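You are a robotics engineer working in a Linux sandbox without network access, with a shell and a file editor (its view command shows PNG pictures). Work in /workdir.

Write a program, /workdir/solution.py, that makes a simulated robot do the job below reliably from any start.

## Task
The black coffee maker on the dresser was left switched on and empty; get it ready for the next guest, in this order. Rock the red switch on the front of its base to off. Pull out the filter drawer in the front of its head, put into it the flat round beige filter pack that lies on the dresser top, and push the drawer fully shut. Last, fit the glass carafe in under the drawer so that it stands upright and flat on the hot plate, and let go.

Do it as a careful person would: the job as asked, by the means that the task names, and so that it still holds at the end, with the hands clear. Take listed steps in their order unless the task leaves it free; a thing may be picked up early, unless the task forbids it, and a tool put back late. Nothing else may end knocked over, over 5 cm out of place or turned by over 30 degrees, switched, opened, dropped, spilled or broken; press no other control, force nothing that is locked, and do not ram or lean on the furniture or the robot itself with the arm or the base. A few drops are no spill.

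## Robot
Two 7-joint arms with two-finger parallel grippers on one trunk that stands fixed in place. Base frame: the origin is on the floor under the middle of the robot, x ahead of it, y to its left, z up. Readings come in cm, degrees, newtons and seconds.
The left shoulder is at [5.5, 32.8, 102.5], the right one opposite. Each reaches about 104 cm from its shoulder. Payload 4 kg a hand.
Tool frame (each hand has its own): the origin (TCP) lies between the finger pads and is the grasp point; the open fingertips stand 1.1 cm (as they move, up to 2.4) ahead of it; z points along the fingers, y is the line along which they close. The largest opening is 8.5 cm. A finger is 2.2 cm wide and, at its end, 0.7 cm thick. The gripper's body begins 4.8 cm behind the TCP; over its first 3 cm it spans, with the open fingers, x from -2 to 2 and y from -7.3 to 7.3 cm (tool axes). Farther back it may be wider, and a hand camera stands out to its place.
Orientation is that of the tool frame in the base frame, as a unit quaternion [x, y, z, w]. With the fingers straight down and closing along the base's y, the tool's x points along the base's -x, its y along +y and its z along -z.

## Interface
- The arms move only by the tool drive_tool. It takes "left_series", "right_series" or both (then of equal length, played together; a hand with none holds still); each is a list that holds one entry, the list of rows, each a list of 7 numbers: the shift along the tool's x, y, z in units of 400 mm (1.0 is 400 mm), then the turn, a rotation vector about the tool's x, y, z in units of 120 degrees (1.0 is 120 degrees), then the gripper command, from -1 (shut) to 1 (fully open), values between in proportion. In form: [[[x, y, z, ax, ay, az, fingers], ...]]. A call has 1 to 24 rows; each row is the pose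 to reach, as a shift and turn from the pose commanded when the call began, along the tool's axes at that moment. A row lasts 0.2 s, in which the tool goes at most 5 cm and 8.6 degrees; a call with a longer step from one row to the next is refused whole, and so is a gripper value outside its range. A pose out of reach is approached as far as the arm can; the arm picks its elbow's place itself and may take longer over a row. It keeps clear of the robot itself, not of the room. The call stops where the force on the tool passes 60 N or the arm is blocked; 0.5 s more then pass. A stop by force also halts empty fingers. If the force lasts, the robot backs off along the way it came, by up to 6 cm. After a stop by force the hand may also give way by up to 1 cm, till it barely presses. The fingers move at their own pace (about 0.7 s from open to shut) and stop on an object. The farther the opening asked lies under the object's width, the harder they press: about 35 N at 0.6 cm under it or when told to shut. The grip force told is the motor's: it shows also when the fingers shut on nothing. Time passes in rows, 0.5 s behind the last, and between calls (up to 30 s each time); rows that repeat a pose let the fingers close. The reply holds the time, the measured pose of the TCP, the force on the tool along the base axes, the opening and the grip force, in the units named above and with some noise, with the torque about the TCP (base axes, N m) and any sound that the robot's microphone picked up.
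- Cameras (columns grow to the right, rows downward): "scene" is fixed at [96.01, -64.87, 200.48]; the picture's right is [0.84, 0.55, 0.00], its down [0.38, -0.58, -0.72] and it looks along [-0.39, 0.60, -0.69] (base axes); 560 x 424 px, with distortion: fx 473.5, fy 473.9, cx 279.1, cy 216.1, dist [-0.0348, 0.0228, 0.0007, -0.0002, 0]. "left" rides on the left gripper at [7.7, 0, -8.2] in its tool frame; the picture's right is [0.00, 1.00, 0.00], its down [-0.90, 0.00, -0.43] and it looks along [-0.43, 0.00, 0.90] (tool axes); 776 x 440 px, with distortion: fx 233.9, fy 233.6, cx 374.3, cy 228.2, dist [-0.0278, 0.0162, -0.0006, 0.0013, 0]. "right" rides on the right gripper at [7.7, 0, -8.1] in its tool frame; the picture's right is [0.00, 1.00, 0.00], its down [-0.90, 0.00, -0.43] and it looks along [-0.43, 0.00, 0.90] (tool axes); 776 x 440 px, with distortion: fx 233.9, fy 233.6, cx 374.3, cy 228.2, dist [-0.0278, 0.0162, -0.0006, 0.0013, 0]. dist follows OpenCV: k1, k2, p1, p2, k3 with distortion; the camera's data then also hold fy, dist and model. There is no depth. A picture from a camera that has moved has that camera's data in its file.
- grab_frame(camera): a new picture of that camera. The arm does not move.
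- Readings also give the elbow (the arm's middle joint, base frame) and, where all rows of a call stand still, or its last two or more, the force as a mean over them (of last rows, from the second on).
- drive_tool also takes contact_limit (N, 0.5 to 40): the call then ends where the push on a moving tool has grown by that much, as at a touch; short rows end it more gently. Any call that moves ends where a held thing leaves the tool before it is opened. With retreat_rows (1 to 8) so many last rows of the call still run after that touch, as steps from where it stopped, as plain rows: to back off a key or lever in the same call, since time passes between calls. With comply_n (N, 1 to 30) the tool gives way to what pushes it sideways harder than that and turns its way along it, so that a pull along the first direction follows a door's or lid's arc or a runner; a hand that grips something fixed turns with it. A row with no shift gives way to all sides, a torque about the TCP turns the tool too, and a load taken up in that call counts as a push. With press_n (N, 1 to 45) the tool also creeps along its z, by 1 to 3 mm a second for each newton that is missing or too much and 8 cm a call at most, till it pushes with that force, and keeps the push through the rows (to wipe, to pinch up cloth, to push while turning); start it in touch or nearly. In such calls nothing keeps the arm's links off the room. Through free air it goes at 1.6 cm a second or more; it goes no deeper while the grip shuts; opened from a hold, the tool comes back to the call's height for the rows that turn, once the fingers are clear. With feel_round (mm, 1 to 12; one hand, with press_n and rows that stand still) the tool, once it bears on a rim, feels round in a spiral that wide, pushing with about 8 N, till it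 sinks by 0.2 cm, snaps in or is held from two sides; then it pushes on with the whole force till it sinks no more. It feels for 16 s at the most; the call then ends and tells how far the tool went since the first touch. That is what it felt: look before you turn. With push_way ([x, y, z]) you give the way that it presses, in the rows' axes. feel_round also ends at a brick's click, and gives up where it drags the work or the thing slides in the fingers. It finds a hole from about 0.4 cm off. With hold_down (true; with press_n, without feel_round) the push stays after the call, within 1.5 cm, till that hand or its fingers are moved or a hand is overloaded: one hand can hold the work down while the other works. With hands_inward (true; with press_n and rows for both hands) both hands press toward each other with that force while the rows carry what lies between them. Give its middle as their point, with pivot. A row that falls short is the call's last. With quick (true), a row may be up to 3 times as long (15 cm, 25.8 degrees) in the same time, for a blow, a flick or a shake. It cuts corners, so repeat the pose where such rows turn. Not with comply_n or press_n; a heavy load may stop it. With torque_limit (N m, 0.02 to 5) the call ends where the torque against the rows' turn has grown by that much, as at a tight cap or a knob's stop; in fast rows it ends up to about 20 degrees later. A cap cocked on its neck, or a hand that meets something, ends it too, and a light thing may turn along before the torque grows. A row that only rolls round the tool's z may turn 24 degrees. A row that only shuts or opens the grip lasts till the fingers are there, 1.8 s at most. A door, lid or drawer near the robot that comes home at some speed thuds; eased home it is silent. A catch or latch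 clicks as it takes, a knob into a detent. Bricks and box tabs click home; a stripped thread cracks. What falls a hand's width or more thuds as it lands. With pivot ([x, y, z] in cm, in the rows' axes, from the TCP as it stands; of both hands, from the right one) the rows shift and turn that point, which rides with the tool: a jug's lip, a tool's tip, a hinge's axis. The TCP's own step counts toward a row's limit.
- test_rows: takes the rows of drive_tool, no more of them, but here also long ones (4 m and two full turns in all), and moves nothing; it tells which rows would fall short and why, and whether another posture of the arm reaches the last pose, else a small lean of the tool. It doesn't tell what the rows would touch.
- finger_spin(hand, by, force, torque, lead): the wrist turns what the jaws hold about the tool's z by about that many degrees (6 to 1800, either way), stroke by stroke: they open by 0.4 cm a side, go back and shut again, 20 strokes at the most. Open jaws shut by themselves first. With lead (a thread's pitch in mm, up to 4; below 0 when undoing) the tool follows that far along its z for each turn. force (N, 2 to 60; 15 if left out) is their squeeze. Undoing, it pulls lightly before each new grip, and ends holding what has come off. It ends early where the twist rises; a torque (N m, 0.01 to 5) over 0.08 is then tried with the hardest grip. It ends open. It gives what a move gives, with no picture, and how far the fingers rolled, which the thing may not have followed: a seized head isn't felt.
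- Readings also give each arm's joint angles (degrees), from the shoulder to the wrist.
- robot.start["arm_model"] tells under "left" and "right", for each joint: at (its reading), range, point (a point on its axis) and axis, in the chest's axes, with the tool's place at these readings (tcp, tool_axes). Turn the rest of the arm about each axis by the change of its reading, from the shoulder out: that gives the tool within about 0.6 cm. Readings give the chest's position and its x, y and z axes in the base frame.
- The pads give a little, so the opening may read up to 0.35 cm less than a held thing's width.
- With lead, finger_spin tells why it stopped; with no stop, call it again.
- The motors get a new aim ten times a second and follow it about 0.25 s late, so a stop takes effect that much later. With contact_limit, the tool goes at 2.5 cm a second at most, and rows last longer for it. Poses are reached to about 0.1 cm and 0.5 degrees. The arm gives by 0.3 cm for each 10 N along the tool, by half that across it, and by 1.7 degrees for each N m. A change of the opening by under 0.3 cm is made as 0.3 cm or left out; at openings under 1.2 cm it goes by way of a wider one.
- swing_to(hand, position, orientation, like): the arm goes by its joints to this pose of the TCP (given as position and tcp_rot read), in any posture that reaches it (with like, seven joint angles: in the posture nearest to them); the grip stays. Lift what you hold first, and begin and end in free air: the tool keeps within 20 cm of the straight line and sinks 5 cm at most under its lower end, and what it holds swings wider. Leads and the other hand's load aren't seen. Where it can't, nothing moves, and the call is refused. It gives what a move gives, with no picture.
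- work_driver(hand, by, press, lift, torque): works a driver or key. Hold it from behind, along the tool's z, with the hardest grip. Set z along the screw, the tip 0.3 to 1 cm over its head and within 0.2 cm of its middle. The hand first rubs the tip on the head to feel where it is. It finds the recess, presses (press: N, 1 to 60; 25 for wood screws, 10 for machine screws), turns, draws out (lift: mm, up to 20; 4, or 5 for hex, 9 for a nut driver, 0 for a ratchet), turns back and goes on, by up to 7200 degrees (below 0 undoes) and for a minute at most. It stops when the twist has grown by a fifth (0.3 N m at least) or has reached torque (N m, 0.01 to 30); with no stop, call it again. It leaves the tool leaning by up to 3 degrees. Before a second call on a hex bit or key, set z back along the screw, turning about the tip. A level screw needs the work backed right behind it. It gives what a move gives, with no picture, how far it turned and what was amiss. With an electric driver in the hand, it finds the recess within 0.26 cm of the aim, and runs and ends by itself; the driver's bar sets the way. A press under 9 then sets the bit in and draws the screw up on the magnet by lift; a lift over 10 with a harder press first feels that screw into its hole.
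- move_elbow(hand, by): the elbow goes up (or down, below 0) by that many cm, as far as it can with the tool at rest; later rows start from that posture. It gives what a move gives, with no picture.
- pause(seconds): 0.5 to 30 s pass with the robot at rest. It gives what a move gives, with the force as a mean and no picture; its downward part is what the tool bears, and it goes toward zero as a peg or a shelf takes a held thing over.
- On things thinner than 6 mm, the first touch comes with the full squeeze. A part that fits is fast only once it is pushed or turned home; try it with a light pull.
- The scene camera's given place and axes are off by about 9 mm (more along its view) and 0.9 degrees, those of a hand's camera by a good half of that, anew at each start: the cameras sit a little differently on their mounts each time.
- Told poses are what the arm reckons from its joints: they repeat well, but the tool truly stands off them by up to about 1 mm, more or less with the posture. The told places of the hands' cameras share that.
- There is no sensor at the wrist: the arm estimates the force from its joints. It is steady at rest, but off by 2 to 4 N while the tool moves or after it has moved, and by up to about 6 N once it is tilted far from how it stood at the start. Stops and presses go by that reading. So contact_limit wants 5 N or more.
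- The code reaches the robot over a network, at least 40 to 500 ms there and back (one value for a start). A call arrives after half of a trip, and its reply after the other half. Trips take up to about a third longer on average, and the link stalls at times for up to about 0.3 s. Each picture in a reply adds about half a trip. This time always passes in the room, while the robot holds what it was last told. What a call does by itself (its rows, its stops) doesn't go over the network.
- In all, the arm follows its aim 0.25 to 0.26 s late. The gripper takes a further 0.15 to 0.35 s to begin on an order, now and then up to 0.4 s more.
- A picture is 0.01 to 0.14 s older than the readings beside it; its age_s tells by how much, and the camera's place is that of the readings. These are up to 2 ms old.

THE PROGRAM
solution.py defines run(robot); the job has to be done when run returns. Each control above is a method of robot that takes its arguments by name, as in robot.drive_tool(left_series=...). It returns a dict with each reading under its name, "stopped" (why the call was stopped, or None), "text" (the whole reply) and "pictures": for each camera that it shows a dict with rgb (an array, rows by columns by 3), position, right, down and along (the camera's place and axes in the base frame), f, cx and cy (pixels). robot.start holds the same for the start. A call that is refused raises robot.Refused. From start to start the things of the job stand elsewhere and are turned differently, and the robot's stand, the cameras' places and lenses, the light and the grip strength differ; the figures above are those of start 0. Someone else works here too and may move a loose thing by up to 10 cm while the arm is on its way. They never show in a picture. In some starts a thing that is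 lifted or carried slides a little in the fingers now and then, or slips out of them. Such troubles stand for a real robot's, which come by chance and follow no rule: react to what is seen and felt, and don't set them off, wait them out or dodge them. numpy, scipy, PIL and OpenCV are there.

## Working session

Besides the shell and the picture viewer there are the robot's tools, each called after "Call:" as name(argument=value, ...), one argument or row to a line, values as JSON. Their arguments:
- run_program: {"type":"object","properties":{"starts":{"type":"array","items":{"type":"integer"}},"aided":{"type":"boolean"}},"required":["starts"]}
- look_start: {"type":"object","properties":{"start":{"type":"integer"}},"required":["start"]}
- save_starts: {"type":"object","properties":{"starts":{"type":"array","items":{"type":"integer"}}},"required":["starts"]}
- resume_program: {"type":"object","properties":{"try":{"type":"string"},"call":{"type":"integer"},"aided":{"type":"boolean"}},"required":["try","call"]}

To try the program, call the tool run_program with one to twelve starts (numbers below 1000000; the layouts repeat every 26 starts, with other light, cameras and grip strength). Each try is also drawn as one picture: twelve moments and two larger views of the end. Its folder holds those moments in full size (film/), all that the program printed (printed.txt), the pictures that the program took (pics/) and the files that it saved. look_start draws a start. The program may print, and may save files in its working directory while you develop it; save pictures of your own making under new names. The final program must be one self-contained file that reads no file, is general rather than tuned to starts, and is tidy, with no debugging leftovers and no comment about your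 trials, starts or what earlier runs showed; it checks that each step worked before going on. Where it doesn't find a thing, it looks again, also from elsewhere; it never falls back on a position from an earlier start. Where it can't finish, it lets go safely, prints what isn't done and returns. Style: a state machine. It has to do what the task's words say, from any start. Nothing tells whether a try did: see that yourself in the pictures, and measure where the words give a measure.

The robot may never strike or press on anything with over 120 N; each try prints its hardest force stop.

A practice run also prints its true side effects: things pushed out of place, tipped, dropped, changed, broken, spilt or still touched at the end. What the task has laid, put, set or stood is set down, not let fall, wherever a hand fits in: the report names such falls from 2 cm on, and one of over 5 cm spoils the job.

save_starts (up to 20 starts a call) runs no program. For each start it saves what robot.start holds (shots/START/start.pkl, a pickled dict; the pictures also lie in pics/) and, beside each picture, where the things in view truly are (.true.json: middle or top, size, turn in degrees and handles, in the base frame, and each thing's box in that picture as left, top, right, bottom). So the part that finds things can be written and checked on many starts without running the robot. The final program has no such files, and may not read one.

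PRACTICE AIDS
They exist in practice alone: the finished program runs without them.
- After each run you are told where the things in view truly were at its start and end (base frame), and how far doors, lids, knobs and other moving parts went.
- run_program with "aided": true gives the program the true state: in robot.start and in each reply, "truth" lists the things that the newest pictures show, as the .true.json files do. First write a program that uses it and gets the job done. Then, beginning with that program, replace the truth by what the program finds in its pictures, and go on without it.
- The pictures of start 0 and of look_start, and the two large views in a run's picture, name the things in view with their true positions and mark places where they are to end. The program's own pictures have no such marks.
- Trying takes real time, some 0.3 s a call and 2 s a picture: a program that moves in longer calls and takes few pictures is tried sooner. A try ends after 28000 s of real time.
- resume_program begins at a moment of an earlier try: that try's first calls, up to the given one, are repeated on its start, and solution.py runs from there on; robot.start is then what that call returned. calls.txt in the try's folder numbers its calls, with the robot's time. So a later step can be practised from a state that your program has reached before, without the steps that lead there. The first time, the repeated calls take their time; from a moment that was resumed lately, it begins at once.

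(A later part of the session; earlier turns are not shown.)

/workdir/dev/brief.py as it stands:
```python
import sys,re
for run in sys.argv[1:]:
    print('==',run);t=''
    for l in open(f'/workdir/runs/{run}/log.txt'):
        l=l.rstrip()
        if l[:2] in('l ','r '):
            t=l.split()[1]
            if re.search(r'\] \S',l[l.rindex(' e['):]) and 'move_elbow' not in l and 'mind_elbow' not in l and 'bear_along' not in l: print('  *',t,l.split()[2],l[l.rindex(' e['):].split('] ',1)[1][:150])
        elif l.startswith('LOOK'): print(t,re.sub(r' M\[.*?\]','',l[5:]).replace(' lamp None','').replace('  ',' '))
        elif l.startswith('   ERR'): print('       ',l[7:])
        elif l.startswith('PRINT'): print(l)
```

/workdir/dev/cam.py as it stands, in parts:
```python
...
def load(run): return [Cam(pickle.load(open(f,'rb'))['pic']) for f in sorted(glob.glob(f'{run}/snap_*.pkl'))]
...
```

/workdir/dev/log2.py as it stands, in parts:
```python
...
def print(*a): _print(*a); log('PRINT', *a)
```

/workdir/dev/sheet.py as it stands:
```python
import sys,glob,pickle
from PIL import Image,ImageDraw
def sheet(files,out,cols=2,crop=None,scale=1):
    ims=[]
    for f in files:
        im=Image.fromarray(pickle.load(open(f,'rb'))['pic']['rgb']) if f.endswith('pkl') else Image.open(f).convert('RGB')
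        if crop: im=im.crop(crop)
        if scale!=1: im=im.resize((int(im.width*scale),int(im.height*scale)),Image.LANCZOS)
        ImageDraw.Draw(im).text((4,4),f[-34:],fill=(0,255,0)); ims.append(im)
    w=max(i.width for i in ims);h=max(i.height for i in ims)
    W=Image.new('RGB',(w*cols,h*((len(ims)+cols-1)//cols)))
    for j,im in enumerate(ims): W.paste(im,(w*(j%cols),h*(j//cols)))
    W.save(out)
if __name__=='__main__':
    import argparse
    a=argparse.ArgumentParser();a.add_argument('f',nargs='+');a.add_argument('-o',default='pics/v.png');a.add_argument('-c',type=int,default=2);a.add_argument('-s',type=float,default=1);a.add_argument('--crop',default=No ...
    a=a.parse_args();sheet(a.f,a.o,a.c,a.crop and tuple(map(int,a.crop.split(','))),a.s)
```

Call:
run_program(
  starts=[22,27,28,30,34,37,38,39],
  aided=true,
)

```text
start 22: the program ran to its end; ended at 331 s after 240 calls; force stops 0; side effects: none; picture: runs/023_start22/film.png
truly, at the start (base frame, cm): coffee maker switch middle [55.6, -52.1, 116.3], turned to 12.0 degrees (shut -12.0, open 12.0); coffee maker filter drawer middle [62.7, -53.5, 131.1], slid to 0.0 (shut 0.0, open 10.0); regular coffee filter pack middle [60.4, -36.2, 115.7], turned -44.0 degrees; coffee carafe middle [33.2, -60.1, 119.9], turned -33.0 degrees; coffee maker hot plate top [63.1, -54.0, 117.5], turned -135.0 degrees; boxed coffee portion middle [49.7, -86.5, 119.4], turned -135.0 degrees; coffee caddy middle [50.9, -87.7, 120.3], turned -135.0 degrees; boxed coffee portion middle [50.9, -87.7, 119.4], turned -135.0 degrees; boxed coffee portion middle [52.1, -88.9, 119.4], turned -135.0 degrees
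truly, at the end (base frame, cm): coffee maker switch middle [55.9, -52.3, 116.2], turned to -12.0 degrees (shut -12.0, open 12.0); coffee maker filter drawer middle [62.9, -53.7, 131.1], slid to 0.0 (shut 0.0, open 10.0); regular coffee filter pack middle [63.4, -54.3, 130.4], turned -28.0 degrees; coffee carafe middle [61.8, -53.4, 122.4], turned -29.0 degrees; coffee maker hot plate top [63.4, -54.2, 117.5], turned -135.0 degrees; television volume down key middle [75.0, -40.1, 138.0], slid to -0.0 (shut 0.0, open 0.2); television volume up key middle [75.0, -40.1, 135.0], slid to -0.0 (shut 0.0, open 0.2); television channel down key middle [75.0, -40.1, 132.0], slid to -0.0 (shut 0.0, open 0.2); television channel up key middle [75.0, -40.1, 129.0], slid to -0.0 (shut 0.0, open 0.2); television power key middle [75.0, -40.1, 126.0], slid to -0.0 (shut 0.0, open 0.2); coffee maker middle [66.4, -57.1, 125.8], turned -135.0 degrees; coffee maker water tank middle [71.1, -61.8, 125.2], turned -135.0 degrees
truly, parts that move: coffee maker switch turns from -12 (shut) to 12 (open) degrees: 12 at the start, -12 to 12 on the way, -12 at the end; coffee maker filter drawer slides from 0 (shut) to 100 (open) mm: 0 at the start, 0 to 100 on the way, 0 at the end; television volume down key slides from 0 (shut) to 2 (open) mm: -0 at the start, -0 to -0 on the way, -0 at the end; television volume up key slides from 0 (shut) to 2 (open) mm: -0 at the start, -0 to -0 on the way, -0 at the end; television channel down key slides from 0 (shut) to 2 (open) mm: -0 at the start, -0 to -0 on the way, -0 at the end; television channel up key slides from 0 (shut) to 2 (open) mm: -0 at the start, -0 to -0 on the way, -0 at the end; television power key slides from 0 (shut) to 2 (open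) mm: -0 at the start, -0 to -0 on the way, -0 at the end; top dresser drawer slides from 0 (shut) to 352 (open) mm: 0 at the start, 0 to 0 on the way, 0 at the end
The coffee maker is ready.

start 27: the program ran to its end; ended at 265 s after 190 calls; force stops 0; side effects: none; picture: runs/023_start27/film.png
truly, at the start (base frame, cm): coffee maker switch middle [76.2, -2.5, 116.3], turned to 12.0 degrees (shut -12.0, open 12.0); coffee maker filter drawer middle [82.1, 1.5, 131.1], slid to 0.0 (shut 0.0, open 10.0); regular coffee filter pack middle [65.5, 10.5, 115.7], turned 135.0 degrees; coffee carafe middle [74.7, -25.4, 119.9], turned 1.0 degrees; coffee maker hot plate top [82.8, 1.5, 117.5], turned -90.0 degrees; top dresser drawer middle [72.3, 46.3, 90.7], slid to 0.0 (shut 0.0, open 35.2)
truly, at the end (base frame, cm): coffee maker switch middle [77.7, -2.9, 116.2], turned to -12.0 degrees (shut -12.0, open 12.0); coffee maker filter drawer middle [83.7, 1.1, 131.1], slid to 0.0 (shut 0.0, open 10.0); coffee carafe middle [82.4, 1.0, 122.4], turned 0.0 degrees; coffee maker hot plate top [84.3, 1.1, 117.5], turned -89.0 degrees; television volume down key middle [81.4, 19.6, 138.0], slid to -0.0 (shut 0.0, open 0.2); television volume up key middle [81.4, 19.6, 135.0], slid to -0.0 (shut 0.0, open 0.2); television channel down key middle [81.4, 19.6, 132.0], slid to -0.0 (shut 0.0, open 0.2); television channel up key middle [81.4, 19.6, 129.0], slid to -0.0 (shut 0.0, open 0.2); television power key middle [81.4, 19.6, 126.0], slid to -0.0 (shut 0.0, open 0.2)
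truly, parts that move: coffee maker switch turns from -12 (shut) to 12 (open) degrees: 12 at the start, -12 to 12 on the way, -12 at the end; coffee maker filter drawer slides from 0 (shut) to 100 (open) mm: 0 at the start, 0 to 100 on the way, 0 at the end; top dresser drawer slides from 0 (shut) to 352 (open) mm: 0 at the start, 0 to 0 on the way, 0 at the end; television volume down key slides from 0 (shut) to 2 (open) mm: -0 at the start, -0 to -0 on the way, -0 at the end; television volume up key slides from 0 (shut) to 2 (open) mm: -0 at the start, -0 to -0 on the way, -0 at the end; television channel down key slides from 0 (shut) to 2 (open) mm: -0 at the start, -0 to -0 on the way, -0 at the end; television channel up key slides from 0 (shut) to 2 (open) mm: -0 at the start, -0 to -0 on the way, -0 at the end; television power key slides from 0 (shut) to 2 (open) mm: -0 at the start, -0 to -0 on the way, -0 at the end
shut_drawer: the drawer is not fully shut
The coffee maker is ready.

start 28: the program ran to its end; ended at 267 s after 172 calls; force stops 0; side effects: none; picture: runs/023_start28/film.png
truly, at the start (base frame, cm): coffee maker switch middle [71.2, 2.5, 116.3], turned to 12.0 degrees (shut -12.0, open 12.0); coffee maker filter drawer middle [77.1, 6.5, 131.1], slid to 0.0 (shut 0.0, open 10.0); regular coffee filter pack middle [60.2, 14.0, 115.7], turned -115.0 degrees; coffee carafe middle [78.0, -17.0, 119.9], turned -31.0 degrees; coffee maker hot plate top [77.8, 6.5, 117.5], turned -90.0 degrees; top dresser drawer middle [67.3, 51.3, 90.7], slid to 0.0 (shut 0.0, open 35.2); television power key middle [76.4, 24.6, 126.0], slid to -0.0 (shut 0.0, open 0.2); television channel up key middle [76.4, 24.6, 129.0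], slid to -0.0 (shut 0.0, open 0.2); television channel down key middle [76.4, 24.6, 132.0], slid to -0.0 (shut 0.0, open 0.2)
truly, at the end (base frame, cm): coffee maker switch middle [71.7, 2.4, 116.2], turned to -12.0 degrees (shut -12.0, open 12.0); coffee maker filter drawer middle [77.7, 6.4, 131.1], slid to 0.0 (shut 0.0, open 10.0); coffee carafe middle [76.3, 6.4, 122.4], turned 0.0 degrees; coffee maker hot plate top [78.4, 6.4, 117.5], turned -90.0 degrees; television volume down key middle [76.4, 24.6, 138.0], slid to -0.0 (shut 0.0, open 0.2); television volume up key middle [76.4, 24.6, 135.0], slid to -0.0 (shut 0.0, open 0.2); television channel down key middle [76.4, 24.6, 132.0], slid to -0.0 (shut 0.0, open 0.2); television channel up key middle [76.4, 24.6, 129.0], slid to -0.0 (shut 0.0, open 0.2); television power key middle [76.4, 24.6, 126.0], slid to -0.0 (shut 0.0, open 0.2); television middle [77.0, 65.2, 142.2], turned -90.0 degrees
truly, parts that move: coffee maker switch turns from -12 (shut) to 12 (open) degrees: 12 at the start, -12 to 12 on the way, -12 at the end; coffee maker filter drawer slides from 0 (shut) to 100 (open) mm: 0 at the start, 0 to 99.8 on the way, 0 at the end; top dresser drawer slides from 0 (shut) to 352 (open) mm: 0 at the start, 0 to 0 on the way, 0 at the end; television power key slides from 0 (shut) to 2 (open) mm: -0 at the start, -0 to -0 on the way, -0 at the end; television channel up key slides from 0 (shut) to 2 (open) mm: -0 at the start, -0 to -0 on the way, -0 at the end; television channel down key slides from 0 (shut) to 2 (open) mm: -0 at the start, -0 to -0 on the way, -0 at the end; television volume down key slides from 0 (shut) to 2 (open) mm: -0 at the start, -0 to -0 on the way, -0 at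 the end; television volume up key slides from 0 (shut) to 2 (open) mm: -0 at the start, -0 to -0 on the way, -0 at the end
The coffee maker is ready.

start 30: the program ran to its end; ended at 398 s after 278 calls; force stops 0; side effects: coffee pack broken; picture: runs/023_start30/film.png
truly, at the start (base frame, cm): coffee maker switch middle [66.2, 2.5, 116.3], turned to 12.0 degrees (shut -12.0, open 12.0); coffee maker filter drawer middle [72.1, 6.5, 131.1], slid to 0.0 (shut 0.0, open 10.0); regular coffee filter pack middle [55.8, 14.5, 115.7], turned 149.0 degrees; coffee carafe middle [70.7, -27.6, 119.9], turned 78.0 degrees; coffee maker hot plate top [72.8, 6.5, 117.5], turned -90.0 degrees; television power key middle [71.4, 24.6, 126.0], slid to -0.0 (shut 0.0, open 0.2); top dresser drawer middle [62.3, 51.3, 90.7], slid to 0.0 (shut 0.0, open 35.2); television channel up key middle [71.4, 24.6, 129.0], slid to -0.0 (shut 0.0, open 0.2); television channel down key middle [71.4, 24.6, 132.0], slid to -0.0 (shut 0.0, open 0.2); television volume up key middle [71.4, 24.6, 135.0], slid to -0.0 (shut 0.0, open 0.2); television volume down key middle [71.4, 24.6, 138.0], slid to -0.0 (shut 0.0, open 0.2)
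truly, at the end (base frame, cm): coffee maker switch middle [66.0, 2.5, 116.2], turned to -12.0 degrees (shut -12.0, open 12.0); coffee maker filter drawer middle [61.9, 6.5, 131.1], slid to 10.0 (shut 0.0, open 10.0); regular coffee filter pack middle [56.8, 15.9, 115.7], turned 161.0 degrees; brewer basket top [62.6, 6.5, 129.7], turned -90.0 degrees; coffee carafe middle [70.7, -27.6, 119.9], turned 78.0 degrees; coffee maker hot plate top [72.6, 6.5, 117.5], turned -90.0 degrees; television volume down key middle [71.4, 24.6, 138.0], slid to -0.0 (shut 0.0, open 0.2); television volume up key middle [71.4, 24.6, 135.0], slid to -0.0 (shut 0.0, open 0.2); television channel down key middle [71.4, 24.6, 132.0], slid to -0.0 (shut 0.0, open 0.2); television channel up key middle [71.4, 24.6, 129.0], slid to -0.0 (shut 0.0, open 0.2); television power key middle [71.4, 24.6, 126.0], slid to -0.0 (shut 0.0, open 0.2); television middle [72.0, 65.2, 142.2], turned -90.0 degrees
truly, parts that move: coffee maker switch turns from -12 (shut) to 12 (open) degrees: 12 at the start, -12 to 12 on the way, -12 at the end; coffee maker filter drawer slides from 0 (shut) to 100 (open) mm: 0 at the start, 0 to 100 on the way, 100 at the end; television power key slides from 0 (shut) to 2 (open) mm: -0 at the start, -0 to -0 on the way, -0 at the end; top dresser drawer slides from 0 (shut) to 352 (open) mm: 0 at the start, 0 to 0 on the way, 0 at the end; television channel up key slides from 0 (shut) to 2 (open) mm: -0 at the start, -0 to -0 on the way, -0 at the end; television channel down key slides from 0 (shut) to 2 (open) mm: -0 at the start, -0 to -0 on the way, -0 at the end; television volume up key slides from 0 (shut) to 2 (open) mm: -0 at the start, -0 to -0 on the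 way, -0 at the end; television volume down key slides from 0 (shut) to 2 (open) mm: -0 at the start, -0 to -0 on the way, -0 at the end
load_pack: the fingers missed the pack
load_pack: the fingers missed the pack
load_pack: the fingers missed the pack
load_pack: the fingers missed the pack
load_pack: the fingers missed the pack
load_pack: the fingers missed the pack
load_pack: the fingers missed the pack
Not done: put the filter pack into the drawer; shut the drawer; stand the carafe on the hot plate

start 34: the program ran to its end; ended at 292 s after 167 calls; force stops 0; side effects: none; picture: runs/023_start34/film.png
truly, at the start (base frame, cm): coffee maker switch middle [71.2, -2.5, 116.3], turned to 12.0 degrees (shut -12.0, open 12.0); coffee maker filter drawer middle [77.1, 1.5, 131.1], slid to 0.0 (shut 0.0, open 10.0); regular coffee filter pack middle [64.1, 5.5, 115.7], turned 6.0 degrees; coffee carafe middle [59.1, -15.7, 119.9], turned -53.0 degrees; coffee maker hot plate top [77.8, 1.5, 117.5], turned -90.0 degrees; top dresser drawer middle [67.3, 46.3, 90.7], slid to 0.0 (shut 0.0, open 35.2)
truly, at the end (base frame, cm): coffee maker switch middle [71.2, -2.4, 116.2], turned to -12.0 degrees (shut -12.0, open 12.0); coffee maker filter drawer middle [77.2, 1.5, 131.1], slid to 0.0 (shut 0.0, open 10.0); coffee carafe middle [76.1, 1.4, 122.4], turned -2.0 degrees; coffee maker hot plate top [77.9, 1.5, 117.5], turned -90.0 degrees; television volume down key middle [76.4, 19.6, 138.0], slid to -0.0 (shut 0.0, open 0.2); television volume up key middle [76.4, 19.6, 135.0], slid to -0.0 (shut 0.0, open 0.2); television channel down key middle [76.4, 19.6, 132.0], slid to -0.0 (shut 0.0, open 0.2); television channel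 up key middle [76.4, 19.6, 129.0], slid to -0.0 (shut 0.0, open 0.2); television power key middle [76.4, 19.6, 126.0], slid to -0.0 (shut 0.0, open 0.2); television middle [77.0, 60.2, 142.2], turned -90.0 degrees
truly, parts that move: coffee maker switch turns from -12 (shut) to 12 (open) degrees: 12 at the start, -12 to 12 on the way, -12 at the end; coffee maker filter drawer slides from 0 (shut) to 100 (open) mm: 0 at the start, 0 to 100 on the way, 0 at the end; top dresser drawer slides from 0 (shut) to 352 (open) mm: 0 at the start, 0 to 0 on the way, 0 at the end; television volume down key slides from 0 (shut) to 2 (open) mm: -0 at the start, -0 to -0 on the way, -0 at the end; television volume up key slides from 0 (shut) to 2 (open) mm: -0 at the start, -0 to -0 on the way, -0 at the end; television channel down key slides from 0 (shut) to 2 (open) mm: -0 at the start, -0 to -0 on the way, -0 at the end; television channel up key slides from 0 (shut) to 2 (open) mm: -0 at the start, -0 to -0 on the way, -0 at the end; television power key slides from 0 (shut) to 2 (open) mm: -0 at the start, -0 to -0 on the way, -0 at the end
The coffee maker is ready.

start 37: the program ran to its end; ended at 267 s after 201 calls; force stops 0; side effects: none; picture: runs/023_start37/film.png
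truly, at the start (base frame, cm): coffee maker switch middle [66.2, 7.5, 116.3], turned to 12.0 degrees (shut -12.0, open 12.0); coffee maker filter drawer middle [72.1, 11.5, 131.1], slid to 0.0 (shut 0.0, open 10.0); regular coffee filter pack middle [55.6, 21.7, 115.7], turned 112.0 degrees; coffee carafe middle [55.6, -12.4, 119.9], turned 57.0 degrees; coffee maker hot plate top [72.8, 11.5, 117.5], turned -90.0 degrees; top dresser drawer middle [62.3, 56.3, 90.7], slid to 0.0 (shut 0.0, open 35.2)
truly, at the end (base frame, cm): coffee maker switch middle [66.5, 7.5, 116.2], turned to -12.0 degrees (shut -12.0, open 12.0); coffee maker filter drawer middle [72.5, 11.5, 131.1], slid to 0.0 (shut 0.0, open 10.0); coffee carafe middle [71.1, 11.4, 122.4], turned 0.0 degrees; coffee maker hot plate top [73.2, 11.5, 117.5], turned -90.0 degrees; television volume down key middle [71.4, 29.6, 138.0], slid to -0.0 (shut 0.0, open 0.2); television volume up key middle [71.4, 29.6, 135.0], slid to -0.0 (shut 0.0, open 0.2); television channel down key middle [71.4, 29.6, 132.0], slid to -0.0 (shut 0.0, open 0.2); television channel up key middle [71.4, 29.6, 129.0], slid to -0.0 (shut 0.0, open 0.2); television power key middle [71.4, 29.6, 126.0], slid to -0.0 (shut 0.0, open 0.2); television middle [72.0, 70.2, 142.2], turned -90.0 degrees
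truly, parts that move: coffee maker switch turns from -12 (shut) to 12 (open) degrees: 12 at the start, -12 to 12 on the way, -12 at the end; coffee maker filter drawer slides from 0 (shut) to 100 (open) mm: 0 at the start, 0 to 100 on the way, 0 at the end; top dresser drawer slides from 0 (shut) to 352 (open) mm: 0 at the start, 0 to 0 on the way, 0 at the end; television volume down key slides from 0 (shut) to 2 (open) mm: -0 at the start, -0 to -0 on the way, -0 at the end; television volume up key slides from 0 (shut) to 2 (open) mm: -0 at the start, -0 to -0 on the way, -0 at the end; television channel down key slides from 0 (shut) to 2 (open) mm: -0 at the start, -0 to -0 on the way, -0 at the end; television channel up key slides from 0 (shut) to 2 (open) mm: -0 at the start, -0 to -0 on the way, -0 at the end; television power key slides from 0 (shut) to 2 (open) mm: -0 at the start, -0 to -0 on the way, -0 at the end
The coffee maker is ready.

start 38: the program ran to its end; ended at 616 s after 430 calls; force stops 0; side effects: none; picture: runs/023_start38/film.png
truly, at the start (base frame, cm): coffee maker switch middle [71.2, 7.5, 116.3], turned to 12.0 degrees (shut -12.0, open 12.0); coffee maker filter drawer middle [77.1, 11.5, 131.1], slid to 0.0 (shut 0.0, open 10.0); regular coffee filter pack middle [59.7, 22.5, 115.7], turned -56.0 degrees; coffee carafe middle [64.3, -17.7, 119.9], turned 45.0 degrees; coffee maker hot plate top [77.8, 11.5, 117.5], turned -90.0 degrees; top dresser drawer middle [67.3, 56.3, 90.7], slid to 0.0 (shut 0.0, open 35.2)
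truly, at the end (base frame, cm): coffee maker switch middle [71.1, 7.5, 116.2], turned to -12.0 degrees (shut -12.0, open 12.0); coffee maker filter drawer middle [77.1, 11.5, 131.1], slid to 0.0 (shut 0.0, open 10.0); regular coffee filter pack middle [78.2, 11.5, 130.4], turned -96.0 degrees; coffee carafe middle [64.3, -17.7, 119.9], turned 45.0 degrees; coffee maker hot plate top [77.8, 11.5, 117.5], turned -90.0 degrees; television volume down key middle [76.4, 29.6, 138.0], slid to -0.0 (shut 0.0, open 0.2); television volume up key middle [76.4, 29.6, 135.0], slid to -0.0 (shut 0.0, open 0.2); television channel down key middle [76.4, 29.6, 132.0], slid to -0.0 (shut 0.0, open 0.2); television channel up key middle [76.4, 29.6, 129.0], slid to -0.0 (shut 0.0, open 0.2); television power key middle [76.4, 29.6, 126.0], slid to -0.0 (shut 0.0, open 0.2)
truly, parts that move: coffee maker switch turns from -12 (shut) to 12 (open) degrees: 12 at the start, -12 to 12 on the way, -12 at the end; coffee maker filter drawer slides from 0 (shut) to 100 (open) mm: 0 at the start, 0 to 100 on the way, 0 at the end; top dresser drawer slides from 0 (shut) to 352 (open) mm: 0 at the start, 0 to 0 on the way, 0 at the end; television volume down key slides from 0 (shut) to 2 (open) mm: -0 at the start, -0 to -0 on the way, -0 at the end; television volume up key slides from 0 (shut) to 2 (open) mm: -0 at the start, -0 to -0 on the way, -0 at the end; television channel down key slides from 0 (shut) to 2 (open) mm: -0 at the start, -0 to -0 on the way, -0 at the end; television channel up key slides from 0 (shut) to 2 (open) mm: -0 at the start, -0 to -0 on the way, -0 at the end; television power key slides from 0 (shut) to 2 (open) mm: -0 at the start, -0 to -0 on the way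, -0 at the end
load_pack: the pack does not lie in the drawer
shift_pack: the pack is not to be seen
shift_pack: the pack is not to be seen
shift_pack: the pack is not to be seen
shift_pack: the pack is not to be seen
shift_pack: the pack is not to be seen
shift_pack: the pack is not to be seen
shift_pack: the pack is not to be seen
Not done: put the filter pack into the drawer; shut the drawer; stand the carafe on the hot plate

start 39: the program ran to its end; ended at 279 s after 195 calls; force stops 0; side effects: none; picture: runs/023_start39/film.png
truly, at the start (base frame, cm): coffee maker switch middle [71.2, 2.5, 116.3], turned to 12.0 degrees (shut -12.0, open 12.0); coffee maker filter drawer middle [77.1, 6.5, 131.1], slid to 0.0 (shut 0.0, open 10.0); regular coffee filter pack middle [59.8, 13.7, 115.7], turned 79.0 degrees; coffee carafe middle [58.7, -15.1, 119.9], turned 40.0 degrees; coffee maker hot plate top [77.8, 6.5, 117.5], turned -90.0 degrees; top dresser drawer middle [67.3, 51.3, 90.7], slid to 0.0 (shut 0.0, open 35.2); television power key middle [76.4, 24.6, 126.0], slid to -0.0 (shut 0.0, open 0.2); television channel up key middle [76.4, 24.6, 129.0], slid to -0.0 (shut 0.0, open 0.2); television channel down key middle [76.4, 24.6, 132.0], slid to -0.0 (shut 0.0, open 0.2)
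truly, at the end (base frame, cm): coffee maker switch middle [71.5, 2.5, 116.2], turned to -12.0 degrees (shut -12.0, open 12.0); coffee maker filter drawer middle [77.5, 6.5, 131.1], slid to 0.0 (shut 0.0, open 10.0); coffee carafe middle [76.4, 6.4, 122.4], turned -2.0 degrees; coffee maker hot plate top [78.1, 6.5, 117.5], turned -90.0 degrees; television volume down key middle [76.4, 24.6, 138.0], slid to -0.0 (shut 0.0, open 0.2); television volume up key middle [76.4, 24.6, 135.0], slid to -0.0 (shut 0.0, open 0.2); television channel down key middle [76.4, 24.6, 132.0], slid to -0.0 (shut 0.0, open 0.2); television channel up key middle [76.4, 24.6, 129.0], slid to -0.0 (shut 0.0, open 0.2); television power key middle [76.4, 24.6, 126.0], slid to -0.0 (shut 0.0, open 0.2); television middle [77.0, 65.2, 142.2], turned -90.0 degrees
truly, parts that move: coffee maker switch turns from -12 (shut) to 12 (open) degrees: 12 at the start, -12 to 12 on the way, -12 at the end; coffee maker filter drawer slides from 0 (shut) to 100 (open) mm: 0 at the start, 0 to 100 on the way, 0 at the end; top dresser drawer slides from 0 (shut) to 352 (open) mm: 0 at the start, 0 to 0 on the way, 0 at the end; television power key slides from 0 (shut) to 2 (open) mm: -0 at the start, -0 to -0 on the way, -0 at the end; television channel up key slides from 0 (shut) to 2 (open) mm: -0 at the start, -0 to -0 on the way, -0 at the end; television channel down key slides from 0 (shut) to 2 (open) mm: -0 at the start, -0 to -0 on the way, -0 at the end; television volume down key slides from 0 (shut) to 2 (open) mm: -0 at the start, -0 to -0 on the way, -0 at the end; television volume up key slides from 0 (shut) to 2 (open) mm: -0 at the start, -0 to -0 on the way, -0 at the end
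The coffee maker is ready.
```

```bash
cd /workdir; grep -n "take_pack\|close_in\|PRINT" runs/023_start30/log.txt | grep -v "TRUTH\|travel" | cut -c1-190 | head -40; grep -h "grip<take_pack" runs/02[0-3]*/log.txt | awk '{for(i=1;i<=NF;i++) if($i ~ /^g[0-9]/) printf "%s ", $i}'
```

```text
88:LOOK 13 close_in       l 0.5s q m0.65 c0.79 h0.62 p1.03 g18.68 seen cgmp lamp False out 9.80 M[72.46  6.60 115.02  0.10] P[-16.64  8.00  0.00] C[-1.30 -32.19  0.00 78.87]
93:LOOK 14 close_in       l 0.4s q m0.67 c0.68 h0.77 p1.04 g24.09 seen cgmp lamp False out 9.80 M[72.73  6.60 115.02 -0.07] P[-16.91  7.92 -0.00] C[-1.51 -32.11  0.00 79.11]
96:l 101.2 close_in<take_pack     [52.54, 15.77, 118.66, -19.94, 30.18, -0.15] F[-1.4, -0.2, -0.6] g8.51 q[-57, 38, -121, 116, 88, 57, -73] e[19, 55, 136] 
97:LOOK 15 close_in       l 0.5s q m0.71 c0.72 h0.68 p1.04 g22.82 seen cgmp lamp False out 9.80 M[72.72  6.56 115.02  0.02] P[-16.90  7.96 -0.01] C[-1.61 -32.05 -0.00 79.10]
100:l 103.5 take_pack<load_pack    [54.81, 14.94, 118.54, -19.86, 30.08, -0.2] F[-1.1, 0.4, 0.3] g8.51 q[-53, 38, -116, 114, 89, 55, -73] e[20, 54, 136] 
101:l 105.2 feel<take_pack         [55.24, 14.76, 117.46, -19.86, 30.08, -0.2] F[-1.8, 1.0, 0.7] g8.51 q[-52, 38, -113, 115, 91, 54, -75] e[21, 54, 136] 
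102:l 107.5 feel<take_pack         [55.29, 14.8, 116.51, -19.89, 30.06, 0.06] F[0.4, 1.3, 2.5] g8.51 q[-51, 38, -112, 116, 93, 53, -76] e[21, 54, 136] 
103:l 108.6 take_pack<load_pack    [55.24, 14.78, 116.93, -19.94, 30.18, -0.15] F[-0.3, -0.6, -1.6] g8.51 q[-51, 38, -113, 115, 92, 53, -76] e[21, 54, 136] 
104:l 110.8 grip<take_pack         [55.19, 14.77, 117.01, -19.99, 30.16, -0.33] F[0.4, -0.7, -2.3] g6.75 q[-52, 38, -113, 115, 92, 54, -75] e[21, 54, 136] heard: crack
105:l 112.2 grip<take_pack         [55.22, 14.78, 117.03, -19.78, 30.07, 0.17] F[0.4, 0.1, -1.1] g8.51 q[-51, 38, -113, 115, 92, 54, -75] e[21, 54, 136] 
106:PRINT load_pack: the fingers missed the pack
111:LOOK 16 close_in       l 0.8s q m0.69 c0.80 h0.63 p0.68 g18.52 seen cgmp lamp False out 9.90 M[72.55  6.63 115.02 -0.01] P[-16.55  8.07 -0.00] C[-1.36 -32.15  0.00 79.12]
116:LOOK 17 close_in       l 0.7s q m0.66 c0.69 h0.78 p0.62 g16.71 seen cgm lamp False out 9.90 M[72.67  6.62 115.02 -0.05] C[-1.57 -31.99 -0.00 79.34]
119:l 124.3 close_in<take_pack     [50.49, 16.73, 119.97, -19.78, 30.07, 0.17] F[-0.9, -1.2, 0.6] g8.51 q[-61, 38, -127, 117, 84, 59, -71] e[17, 56, 136] 
136:LOOK 20 close_in       l 0.8s q m0.70 c0.80 h0.60 p0.67 g18.90 seen cgm lamp False out 9.90 M[72.59  6.58 115.02  0.04] C[-1.38 -32.17  0.00 78.97]
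141:LOOK 21 close_in       l 0.7s q m0.66 c0.69 h0.78 p0.63 g28.50 seen cgm lamp False out 9.90 M[72.74  6.60 115.02 -0.04] C[-1.57 -32.05  0.00 79.20]
144:l 145.9 close_in<take_pack     [52.63, 15.96, 118.71, -19.8, 29.95, 0.01] F[-1.9, 1.7, 0.2] g8.51 q[-58, 37, -120, 116, 87, 54, -73] e[18, 55, 137] 
145:LOOK 22 close_in       l 0.7s q m0.69 c0.74 h0.65 p0.60 g19.99 seen cgm lamp False out 9.90 M[72.76  6.58 115.02 -0.17] C[-1.52 -32.04 -0.00 79.27]
148:l 148.5 take_pack<load_pack    [54.97, 15.13, 118.55, -19.74, 29.94, -0.05] F[-2.2, 0.3, -1.0] g8.51 q[-54, 36, -115, 114, 89, 52, -72] e[19, 54, 137] 
149:l 150.2 feel<take_pack         [55.33, 14.98, 117.48, -19.8, 29.95, 0.01] F[-0.1, -0.5, 0.1] g8.51 q[-53, 36, -113, 115, 91, 51, -74] e[19, 53, 137] 
150:l 152.5 feel<take_pack         [55.38, 14.97, 116.5, -19.63, 29.96, 0.06] F[-0.9, 0.3, 1.9] g8.51 q[-53, 36, -111, 116, 93, 51, -76] e[20, 53, 137] 
151:l 153.6 take_pack<load_pack    [55.38, 14.99, 116.98, -19.76, 30.04, -0.07] F[0.0, -0.8, 0.9] g8.51 q[-53, 36, -112, 115, 92, 51, -75] e[20, 53, 137] 
152:l 156.0 grip<take_pack         [55.36, 14.99, 117.01, -19.63, 29.96, 0.06] F[-0.1, -0.9, 1.0] g6.72 q[-53, 36, -112, 115, 92, 51, -75] e[20, 53, 137] 
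153:l 157.8 grip<take_pack         [55.48, 14.96, 117.01, -19.63, 29.96, 0.06] F[-1.4, 0.3, -0.2] g8.48 q[-53, 36, -112, 115, 92, 51, -75] e[20, 53, 137] 
154:PRINT load_pack: the fingers missed the pack
159:LOOK 23 close_in       l 0.8s q m0.70 c0.78 h0.61 p0.67 g17.17 seen cgm lamp False out 9.90 M[72.57  6.62 115.02 -0.02] C[-1.35 -32.12  0.00 79.08]
180:LOOK 26 close_in       l 0.7s q m0.69 c0.80 h0.61 p0.65 g16.56 seen cgm lamp False out 9.90 M[72.56  6.60 115.02  0.01] C[-1.35 -32.18 -0.00 79.16]
185:LOOK 27 close_in       l 0.7s q m0.60 c0.72 h0.77 p0.61 g21.93 seen cgm lamp False out 9.90 M[72.70  6.63 115.02 -0.16] C[-1.50 -32.07  0.00 79.37]
188:l 189.0 close_in<take_pack     [52.94, 16.31, 118.69, -20.01, 30.19, -0.09] F[0.0, 0.4, 0.3] g8.48 q[-58, 38, -120, 116, 87, 55, -72] e[18, 55, 136] 
189:LOOK 28 close_in       l 0.7s q m0.64 c0.71 h0.53 p0.58 g27.30 seen cgm lamp False out 9.90 M[72.76  6.61 115.02 -0.27] C[-1.52 -32.02 -0.00 79.28]
192:l 191.5 take_pack<load_pack    [55.25, 15.4, 118.49, -20.01, 30.19, -0.09] F[-1.4, 0.8, -0.6] g8.48 q[-54, 37, -115, 113, 89, 53, -71] e[20, 54, 136] 
193:l 193.2 feel<take_pack         [55.64, 15.28, 117.5, -20.01, 30.19, -0.09] F[-0.8, 0.6, -0.6] g8.48 q[-53, 38, -113, 114, 91, 52, -73] e[20, 54, 136] 
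194:l 195.6 feel<take_pack         [55.68, 15.32, 116.52, -19.89, 30.06, 0.06] F[0.1, 2.7, 3.4] g8.51 q[-53, 38, -112, 116, 93, 51, -75] e[20, 54, 136] 
195:l 196.7 take_pack<load_pack    [55.72, 15.31, 116.94, -20.12, 30.18, -0.2] F[-2.1, -0.5, -1.2] g8.48 q[-53, 38, -112, 115, 92, 52, -74] e[20, 54, 136] 
196:l 199.1 grip<take_pack         [55.72, 15.32, 116.96, -20.01, 30.19, -0.09] F[-2.6, 0.0, -0.6] g6.64 q[-53, 38, -112, 115, 92, 51, -74] e[20, 54, 136] 
197:l 200.8 grip<take_pack         [55.72, 15.33, 116.96, -20.01, 30.19, -0.09] F[-2.3, -0.1, -0.8] g8.51 q[-53, 38, -112, 115, 92, 51, -74] e[20, 54, 136] 
198:PRINT load_pack: the fingers missed the pack
211:LOOK 29 close_in       l 0.7s q m0.70 c0.79 h0.61 p0.67 g18.81 seen cgm lamp False out 9.90 M[72.56  6.60 115.02 -0.11] C[-1.31 -32.13  0.00 79.25]
232:LOOK 32 close_in       l 0.7s q m0.70 c0.76 h0.60 p0.67 g16.92 seen cgm lamp False out 9.90 M[72.55  6.60 115.02 -0.06] C[-1.33 -32.17 -0.00 79.31]
237:LOOK 33 close_in       l 0.7s q m0.62 c0.73 h0.78 p0.62 g19.49 seen cgm lamp False out 9.90 M[72.69  6.62 115.02 -0.02] C[-1.58 -31.98  0.00 79.28]
g7.11 g6.96 g7.28 g7.08 g7.32 g6.95 g6.84 g7.07 g7.32 g7.12 g7.24 g7.19 g6.75 g8.51 g6.72 g8.48 g6.64 g8.51 g6.61 g8.48 g6.61 g8.48 g6.61 g8.48 g6.61 g8.48 g6.96 g6.97 g6.76 g7.15 
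```

```bash
cd /workdir && python dev/brief.py 023_start38 | sed -n '26,60p' | cut -c1-170; grep -n "lower_pack" runs/023_start38/log.txt | cut -c1-200
```

```text
        M [ 0.19 -0.04 -0.10 -0.11] C [-0.03 -0.20 -0.09 -0.04]
91.0 12 open_drawer  l 0.4s q m0.72 c0.88 h0.68 p0.32 g37.73 seen cgm lamp False out 10.00 C[-11.90 -27.93 0.01 45.26]
        M [ 0.11 -0.01 -0.10 -0.08] C [ 0.00 -0.09 -0.10  0.18]
102.1 13 close_in    l 0.2s q m0.79 c0.86 h0.64 p1.03 g27.11 seen cgmp lamp False out 10.00 P[-17.92 10.99 0.00] C[-11.89 -27.87 0.00 45.74]
        M [ 0.02 -0.08 -0.10 -0.02] P [-0.00  0.02 -0.10] C [-0.06 -0.11 -0.10  0.72]
105.6 14 close_in    l 0.3s q m0.63 c0.67 h0.24 p1.03 seen gp out 10.00 P[-17.94 10.97 0.00] C[-11.90 -27.80 0.00 45.74]
        M [ 0.02 -0.08 -0.10 -0.02] P [-0.02 -0.00 -0.10] C [-0.07 -0.05 -0.10  0.72]
107.7 15 close_in    l 0.3s q m0.63 c0.74 h0.37 p1.04 seen gp out 10.00 P[-17.94 10.97 0.00] C[-11.42 -28.73 0.00 45.74]
        M [ 0.02 -0.08 -0.10 -0.02] P [-0.02 -0.00 -0.10] C [ 0.41 -0.97 -0.10  0.72]
135.2 16 lower_pack   l 0.0s q m0.50 seen out 10.00
        M [ 0.02 -0.08 -0.10 -0.02]
145.5 17 lower_pack   l 1.0s q m0.49 c0.83 h0.42 p0.65 seen cgm out 10.00 C[-11.88 -27.88 0.00 45.07]
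        M [ 0.02 -0.08 -0.10 -0.02] C [-0.05 -0.12 -0.10  0.05]
PRINT load_pack: the pack does not lie in the drawer
166.9 18 slide_drawer  l 0.4s q m0.69 c0.90 h0.69 p0.67 g34.86 seen cgm lamp False out 10.00 C[-11.90 -27.93 0.01 45.27]
        M [ 0.10 -0.01 -0.10 -0.04] C [ 0.01 -0.11 -0.10  0.23]
174.8 19 slide_drawer  l 0.4s q m0.66 c0.92 h0.05 p0.40 g37.37 seen gm lamp False out 6.42 C[-11.82 -28.04 0.00 45.36]
        M [ 0.05 -0.03 -0.10 -0.13] C [ 0.00 -0.22 -0.10  0.23]
178.2 20 slide_drawer  l 0.4s q m0.85 c0.89 h0.06 p0.29 seen gm out 2.83 C[-11.75 -28.00 0.00 45.45]
        M [ 0.00  0.03 -0.10 -0.22] C [-0.02 -0.20 -0.10  0.23]
181.5 21 slide_drawer  l 0.7s q m0.85 c0.77 h0.09 p0.40 seen gm out 0.00 C[-11.83 -27.96 0.00 45.56]
        M [ 0.01 -0.06 -0.10 -0.33] C [-0.06 -0.23 -0.10  0.23]
204.2 22 shut_drawer  l 0.4s q m0.75 c0.87 h0.52 p0.34 g37.53 seen cgm lamp False out 0.00 C[-11.93 -27.93 0.00 45.44]
        M [ 0.03 -0.03 -0.10 -0.24] C [ 0.02 -0.18 -0.10  0.20]
216.1 23 close_in    l 0.4s q m0.74 c0.88 h0.50 p0.29 g37.71 seen cgm lamp False out 0.00 C[-11.93 -27.95 0.00 45.22]
        M [ 0.02  0.02 -0.10 -0.29] C [-0.03 -0.14 -0.10 -0.07]
216.1 24 search     l 0.4s q m0.73 c0.90 h0.50 p0.28 g42.69 seen cgm lamp False out 0.00 C[-11.96 -27.93 0.00 45.22]
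        M [ 0.02  0.02 -0.10 -0.24] C [-0.02 -0.14 -0.10 -0.02]
223.2 25 search     l 0.8s q m0.62 c0.80 h0.53 p0.28 g51.58 seen cgm lamp False out 0.00 C[-12.01 -27.90 0.00 45.42]
        M [ 0.04  0.01 -0.10 -0.36] C [-0.12 -0.09 -0.10  0.07]
225.8 26 search     l 0.8s q m0.69 c0.81 h0.51 p0.34 g38.82 seen cgm lamp False out 0.00 C[-12.02 -27.91 0.00 44.88]
        M [ 0.04  0.03 -0.10 -0.18] C [-0.04 -0.11 -0.10 -0.30]
230.1 27 search     l 0.8s q m0.74 c0.79 h0.26 p0.26 g45.06 seen gm lamp False out 0.00 C[-12.04 -27.98 0.00 45.04]
        M [ 0.09  0.12 -0.10 -0.34] C [-0.09 -0.06 -0.10 -0.30]
238.3 28 search     l 0.4s q m0.73 c0.89 h0.47 p0.28 g36.87 seen cgm lamp False out 0.00 C[-11.97 -27.92 0.00 45.44]
108:l 120.8 carry<lower_pack       [58.96, 22.83, 121.39, -17.06, 32.45, -0.14] F[2.1, 2.0, -1.4] g6.76 q[-60, 42, -117, 104, 80, 56, -54] e[19, 58, 134] 
110:l 123.6 carry<lower_pack       [58.99, 22.97, 125.08, -23.64, 34.48, 0.1] F[1.9, 0.5, -2.7] g6.76 q[-62, 41, -118, 94, 66, 56, -34] e[17, 58, 135] 
112:l 126.4 carry<lower_pack       [58.91, 23.14, 128.89, -30.21, 36.61, 0.29] F[1.9, 0.1, -2.0] g6.76 q[-61, 39, -116, 83, 52, 60, -16] e[17, 57, 135] 
113:l 127.8 carry<lower_pack       [58.86, 23.28, 132.59, -37.3, 38.73, 0.09] F[1.4, 0.6, -2.0] g6.76 q[-55, 41, -117, 70, 47, 71, -4] e[20, 56, 135] 
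115:l 130.7 carry<lower_pack       [58.82, 23.41, 136.38, -44.58, 40.63, -0.2] F[1.4, 0.5, -2.9] g6.76 q[-49, 36, -106, 54, 33, 80, 13] e[21, 52, 137] 
116:l 132.1 carry<lower_pack       [58.74, 23.55, 140.11, -51.05, 43.07, -0.15] F[1.2, 1.5, -2.4] g6.76 q[-33, 35, -99, 31, 35, 97, 22] e[25, 47, 137] 
117:l 133.6 carry<lower_pack       [62.45, 18.25, 139.47, -48.02, 42.31, -0.16] F[1.1, 1.1, -2.2] g6.76 q[-23, 36, -93, 29, 38, 92, 18] e[28, 44, 137] 
118:l 135.2 carry<lower_pack       [66.26, 12.96, 138.78, -45.24, 42.03, -0.19] F[1.8, 1.4, -0.8] g6.76 q[-9, 37, -84, 21, 43, 90, 15] e[30, 38, 136] 
119:LOOK 16 lower_pack     l 0.0s q m0.50 seen  lamp None out 10.00 M[77.62 11.52 114.90 -0.02]
120:TRUTH lower_pack maker [ 77.6  11.6 115. ] 0.0 0 sw -12.0 dr 10.0 pack [-11.    1.   21.7] 12 car [-11.83 -27.83   0.  ] 45.0 0
122:l 137.6 lower_pack<load_pack   [67.44, 11.72, 136.22, -45.15, 45.02, -0.07] F[1.6, 0.6, -1.3] g6.76 q[-4, 39, -81, 19, 45, 92, 16] e[32, 36, 136] 
123:l 139.6 feel<lower_pack        [67.82, 11.32, 134.18, -44.95, 48.06, 0.27] F[1.4, 0.7, -1.9] g6.76 q[-2, 40, -79, 17, 46, 94, 16] e[33, 35, 135] 
124:l 141.1 feel<lower_pack        [67.88, 11.25, 133.44, -45.06, 49.08, 0.3] F[1.8, -0.9, 0.5] g6.76 q[-1, 41, -78, 17, 47, 95, 17] e[33, 34, 135] 
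126:l 145.5 lower_pack<load_pack   [66.23, 12.91, 138.78, -45.31, 41.97, -0.38] F[0.8, 0.4, -2.8] g7.19 q[-8, 37, -86, 21, 45, 91, 15] e[31, 38, 136] 
127:LOOK 17 lower_pack     l 1.0s q m0.49 c0.83 h0.42 p0.65 seen cgm lamp None out 10.00 M[77.62 11.52 114.90 -0.02] C[-11.88 -27.88  0.00 45.07]
128:TRUTH lower_pack maker [ 77.6  11.6 115. ] 0.0 0 sw -12.0 dr 10.0 pack [-9.5 -0.  14.7] 0 car [-11.83 -27.83   0.  ] 45.0 0
```

```bash
cd /workdir && python dev/sheet.py runs/023_start30/snap_15_*.pkl runs/023_start30/snap_22_*.pkl runs/023_start38/snap_15_*.pkl runs/023_start38/snap_16_*.pkl runs/023_start38/snap_17_*.pkl runs/023_start38/snap_18_*.pkl -c 3 --crop 200,0,560,330 -s 1.4; python - <<'EOF'
import glob,json,pickle
S=set()
for f in glob.glob('/workdir/shots/*/**/*scene*.true.json',recursive=True):
    j=json.load(open(f));j=j if isinstance(j,list) else j['things']
    for t in j:
        if 'filter pack' in t['name']: S.add(str(t.get('size')))
print(S)
for f in ('023_start30/snap_15_close_in','023_start30/snap_22_close_in','023_start38/snap_16_lower_pack'):
    d=pickle.load(open(f'/workdir/runs/{f}.pkl','rb'));print([t for t in d['rep']['truth'] if 'filter pack' in t['name']]);print({k:v for k,v in d['rep'].items() if 'gripper' in k or 'gap' in k})
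EOF
grep -l crack runs/*/log.txt runs/*/printed.txt runs/*/calls.txt; head -c 1500 runs/023_start30/calls.txt; ls runs/023_start30 | grep -v snap
```

```text
{'[7.5, 7.1, 1.4]'}
[{'name': 'regular coffee filter pack', 'centre': [55.8, 14.5, 115.7], 'size': [7.5, 7.1, 1.4], 'yaw': 149.0, 'tilt': 0, 'foot_top_z': [115.0, 116.4]}]
{}
[{'name': 'regular coffee filter pack', 'centre': [55.9, 14.5, 115.7], 'size': [7.5, 7.1, 1.4], 'yaw': 149.0, 'tilt': 0, 'foot_top_z': [115.0, 116.4]}]
{}
[{'name': 'regular coffee filter pack', 'centre': [66.6, 12.6, 137.4], 'size': [7.5, 7.1, 1.4], 'yaw': -91.0, 'tilt': 12, 'foot_top_z': [135.7, 139.2]}]
{}
runs/023_start30/log.txt
1 1.4 s drive_tool
2 8.6 s swing_to
3 10.1 s drive_tool
4 17.0 s swing_to
5 17.2 s grab_frame
6 19.3 s grab_frame
7 21.9 s drive_tool
8 23.2 s drive_tool
9 24.5 s drive_tool
10 24.7 s grab_frame
11 26.3 s drive_tool
12 27.8 s drive_tool
13 29.4 s move_elbow
14 30.7 s drive_tool
15 32.0 s move_elbow
16 33.4 s drive_tool
17 34.8 s drive_tool
18 36.1 s drive_tool
19 36.4 s grab_frame
20 38.0 s drive_tool
21 39.3 s drive_tool
22 40.6 s drive_tool
23 42.1 s move_elbow
24 43.4 s drive_tool
25 43.6 s grab_frame
26 45.2 s drive_tool
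27 46.3 s drive_tool
28 46.7 s grab_frame
29 49.4 s drive_tool
30 50.9 s drive_tool
31 51.2 s grab_frame
32 53.7 s drive_tool
33 56.6 s drive_tool
34 58.7 s drive_tool
35 59.0 s grab_frame
36 62.1 s drive_tool
37 63.5 s drive_tool
38 64.8 s drive_tool
39 65.0 s grab_frame
40 67.3 s drive_tool
41 69.2 s drive_tool
42 71.5 s drive_tool
43 71.7 s grab_frame
44 74.5 s drive_tool
45 74.8 s grab_frame
46 77.8 s drive_tool
47 78.0 s grab_frame
48 80.7 s drive_tool
49 82.0 s drive_tool
50 82.2 s grab_frame
51 84.9 s drive_tool
52 86.4 s move_elbow
53 87.7 s drive_tool
54 89.0 s drive_tool
55 90.4 s move_elbow
56 91.7 s drive_tool
57 93.0 s move_elbow
58 94.3 s drive_tool
59 95.5 s move_elbow
60 95.7 s grab_frame
61 97.9 s drive_tool
62 99.2 s drive_tool
63 99.4 s grab_frame
64 101.2 s drive_tool
65 101.4 s grab_frame
66 103.5 s drive_tool
67 105.2 s drive_tool
68 107.5 s drive_tool
69 108.6 s drive_tool
70 110.8 s drive_tool
71 112.2 s drive_tool
72 113.5 s drivecalls.txt
film
film.png
log.txt
pics
printed.txt
solution.py
```

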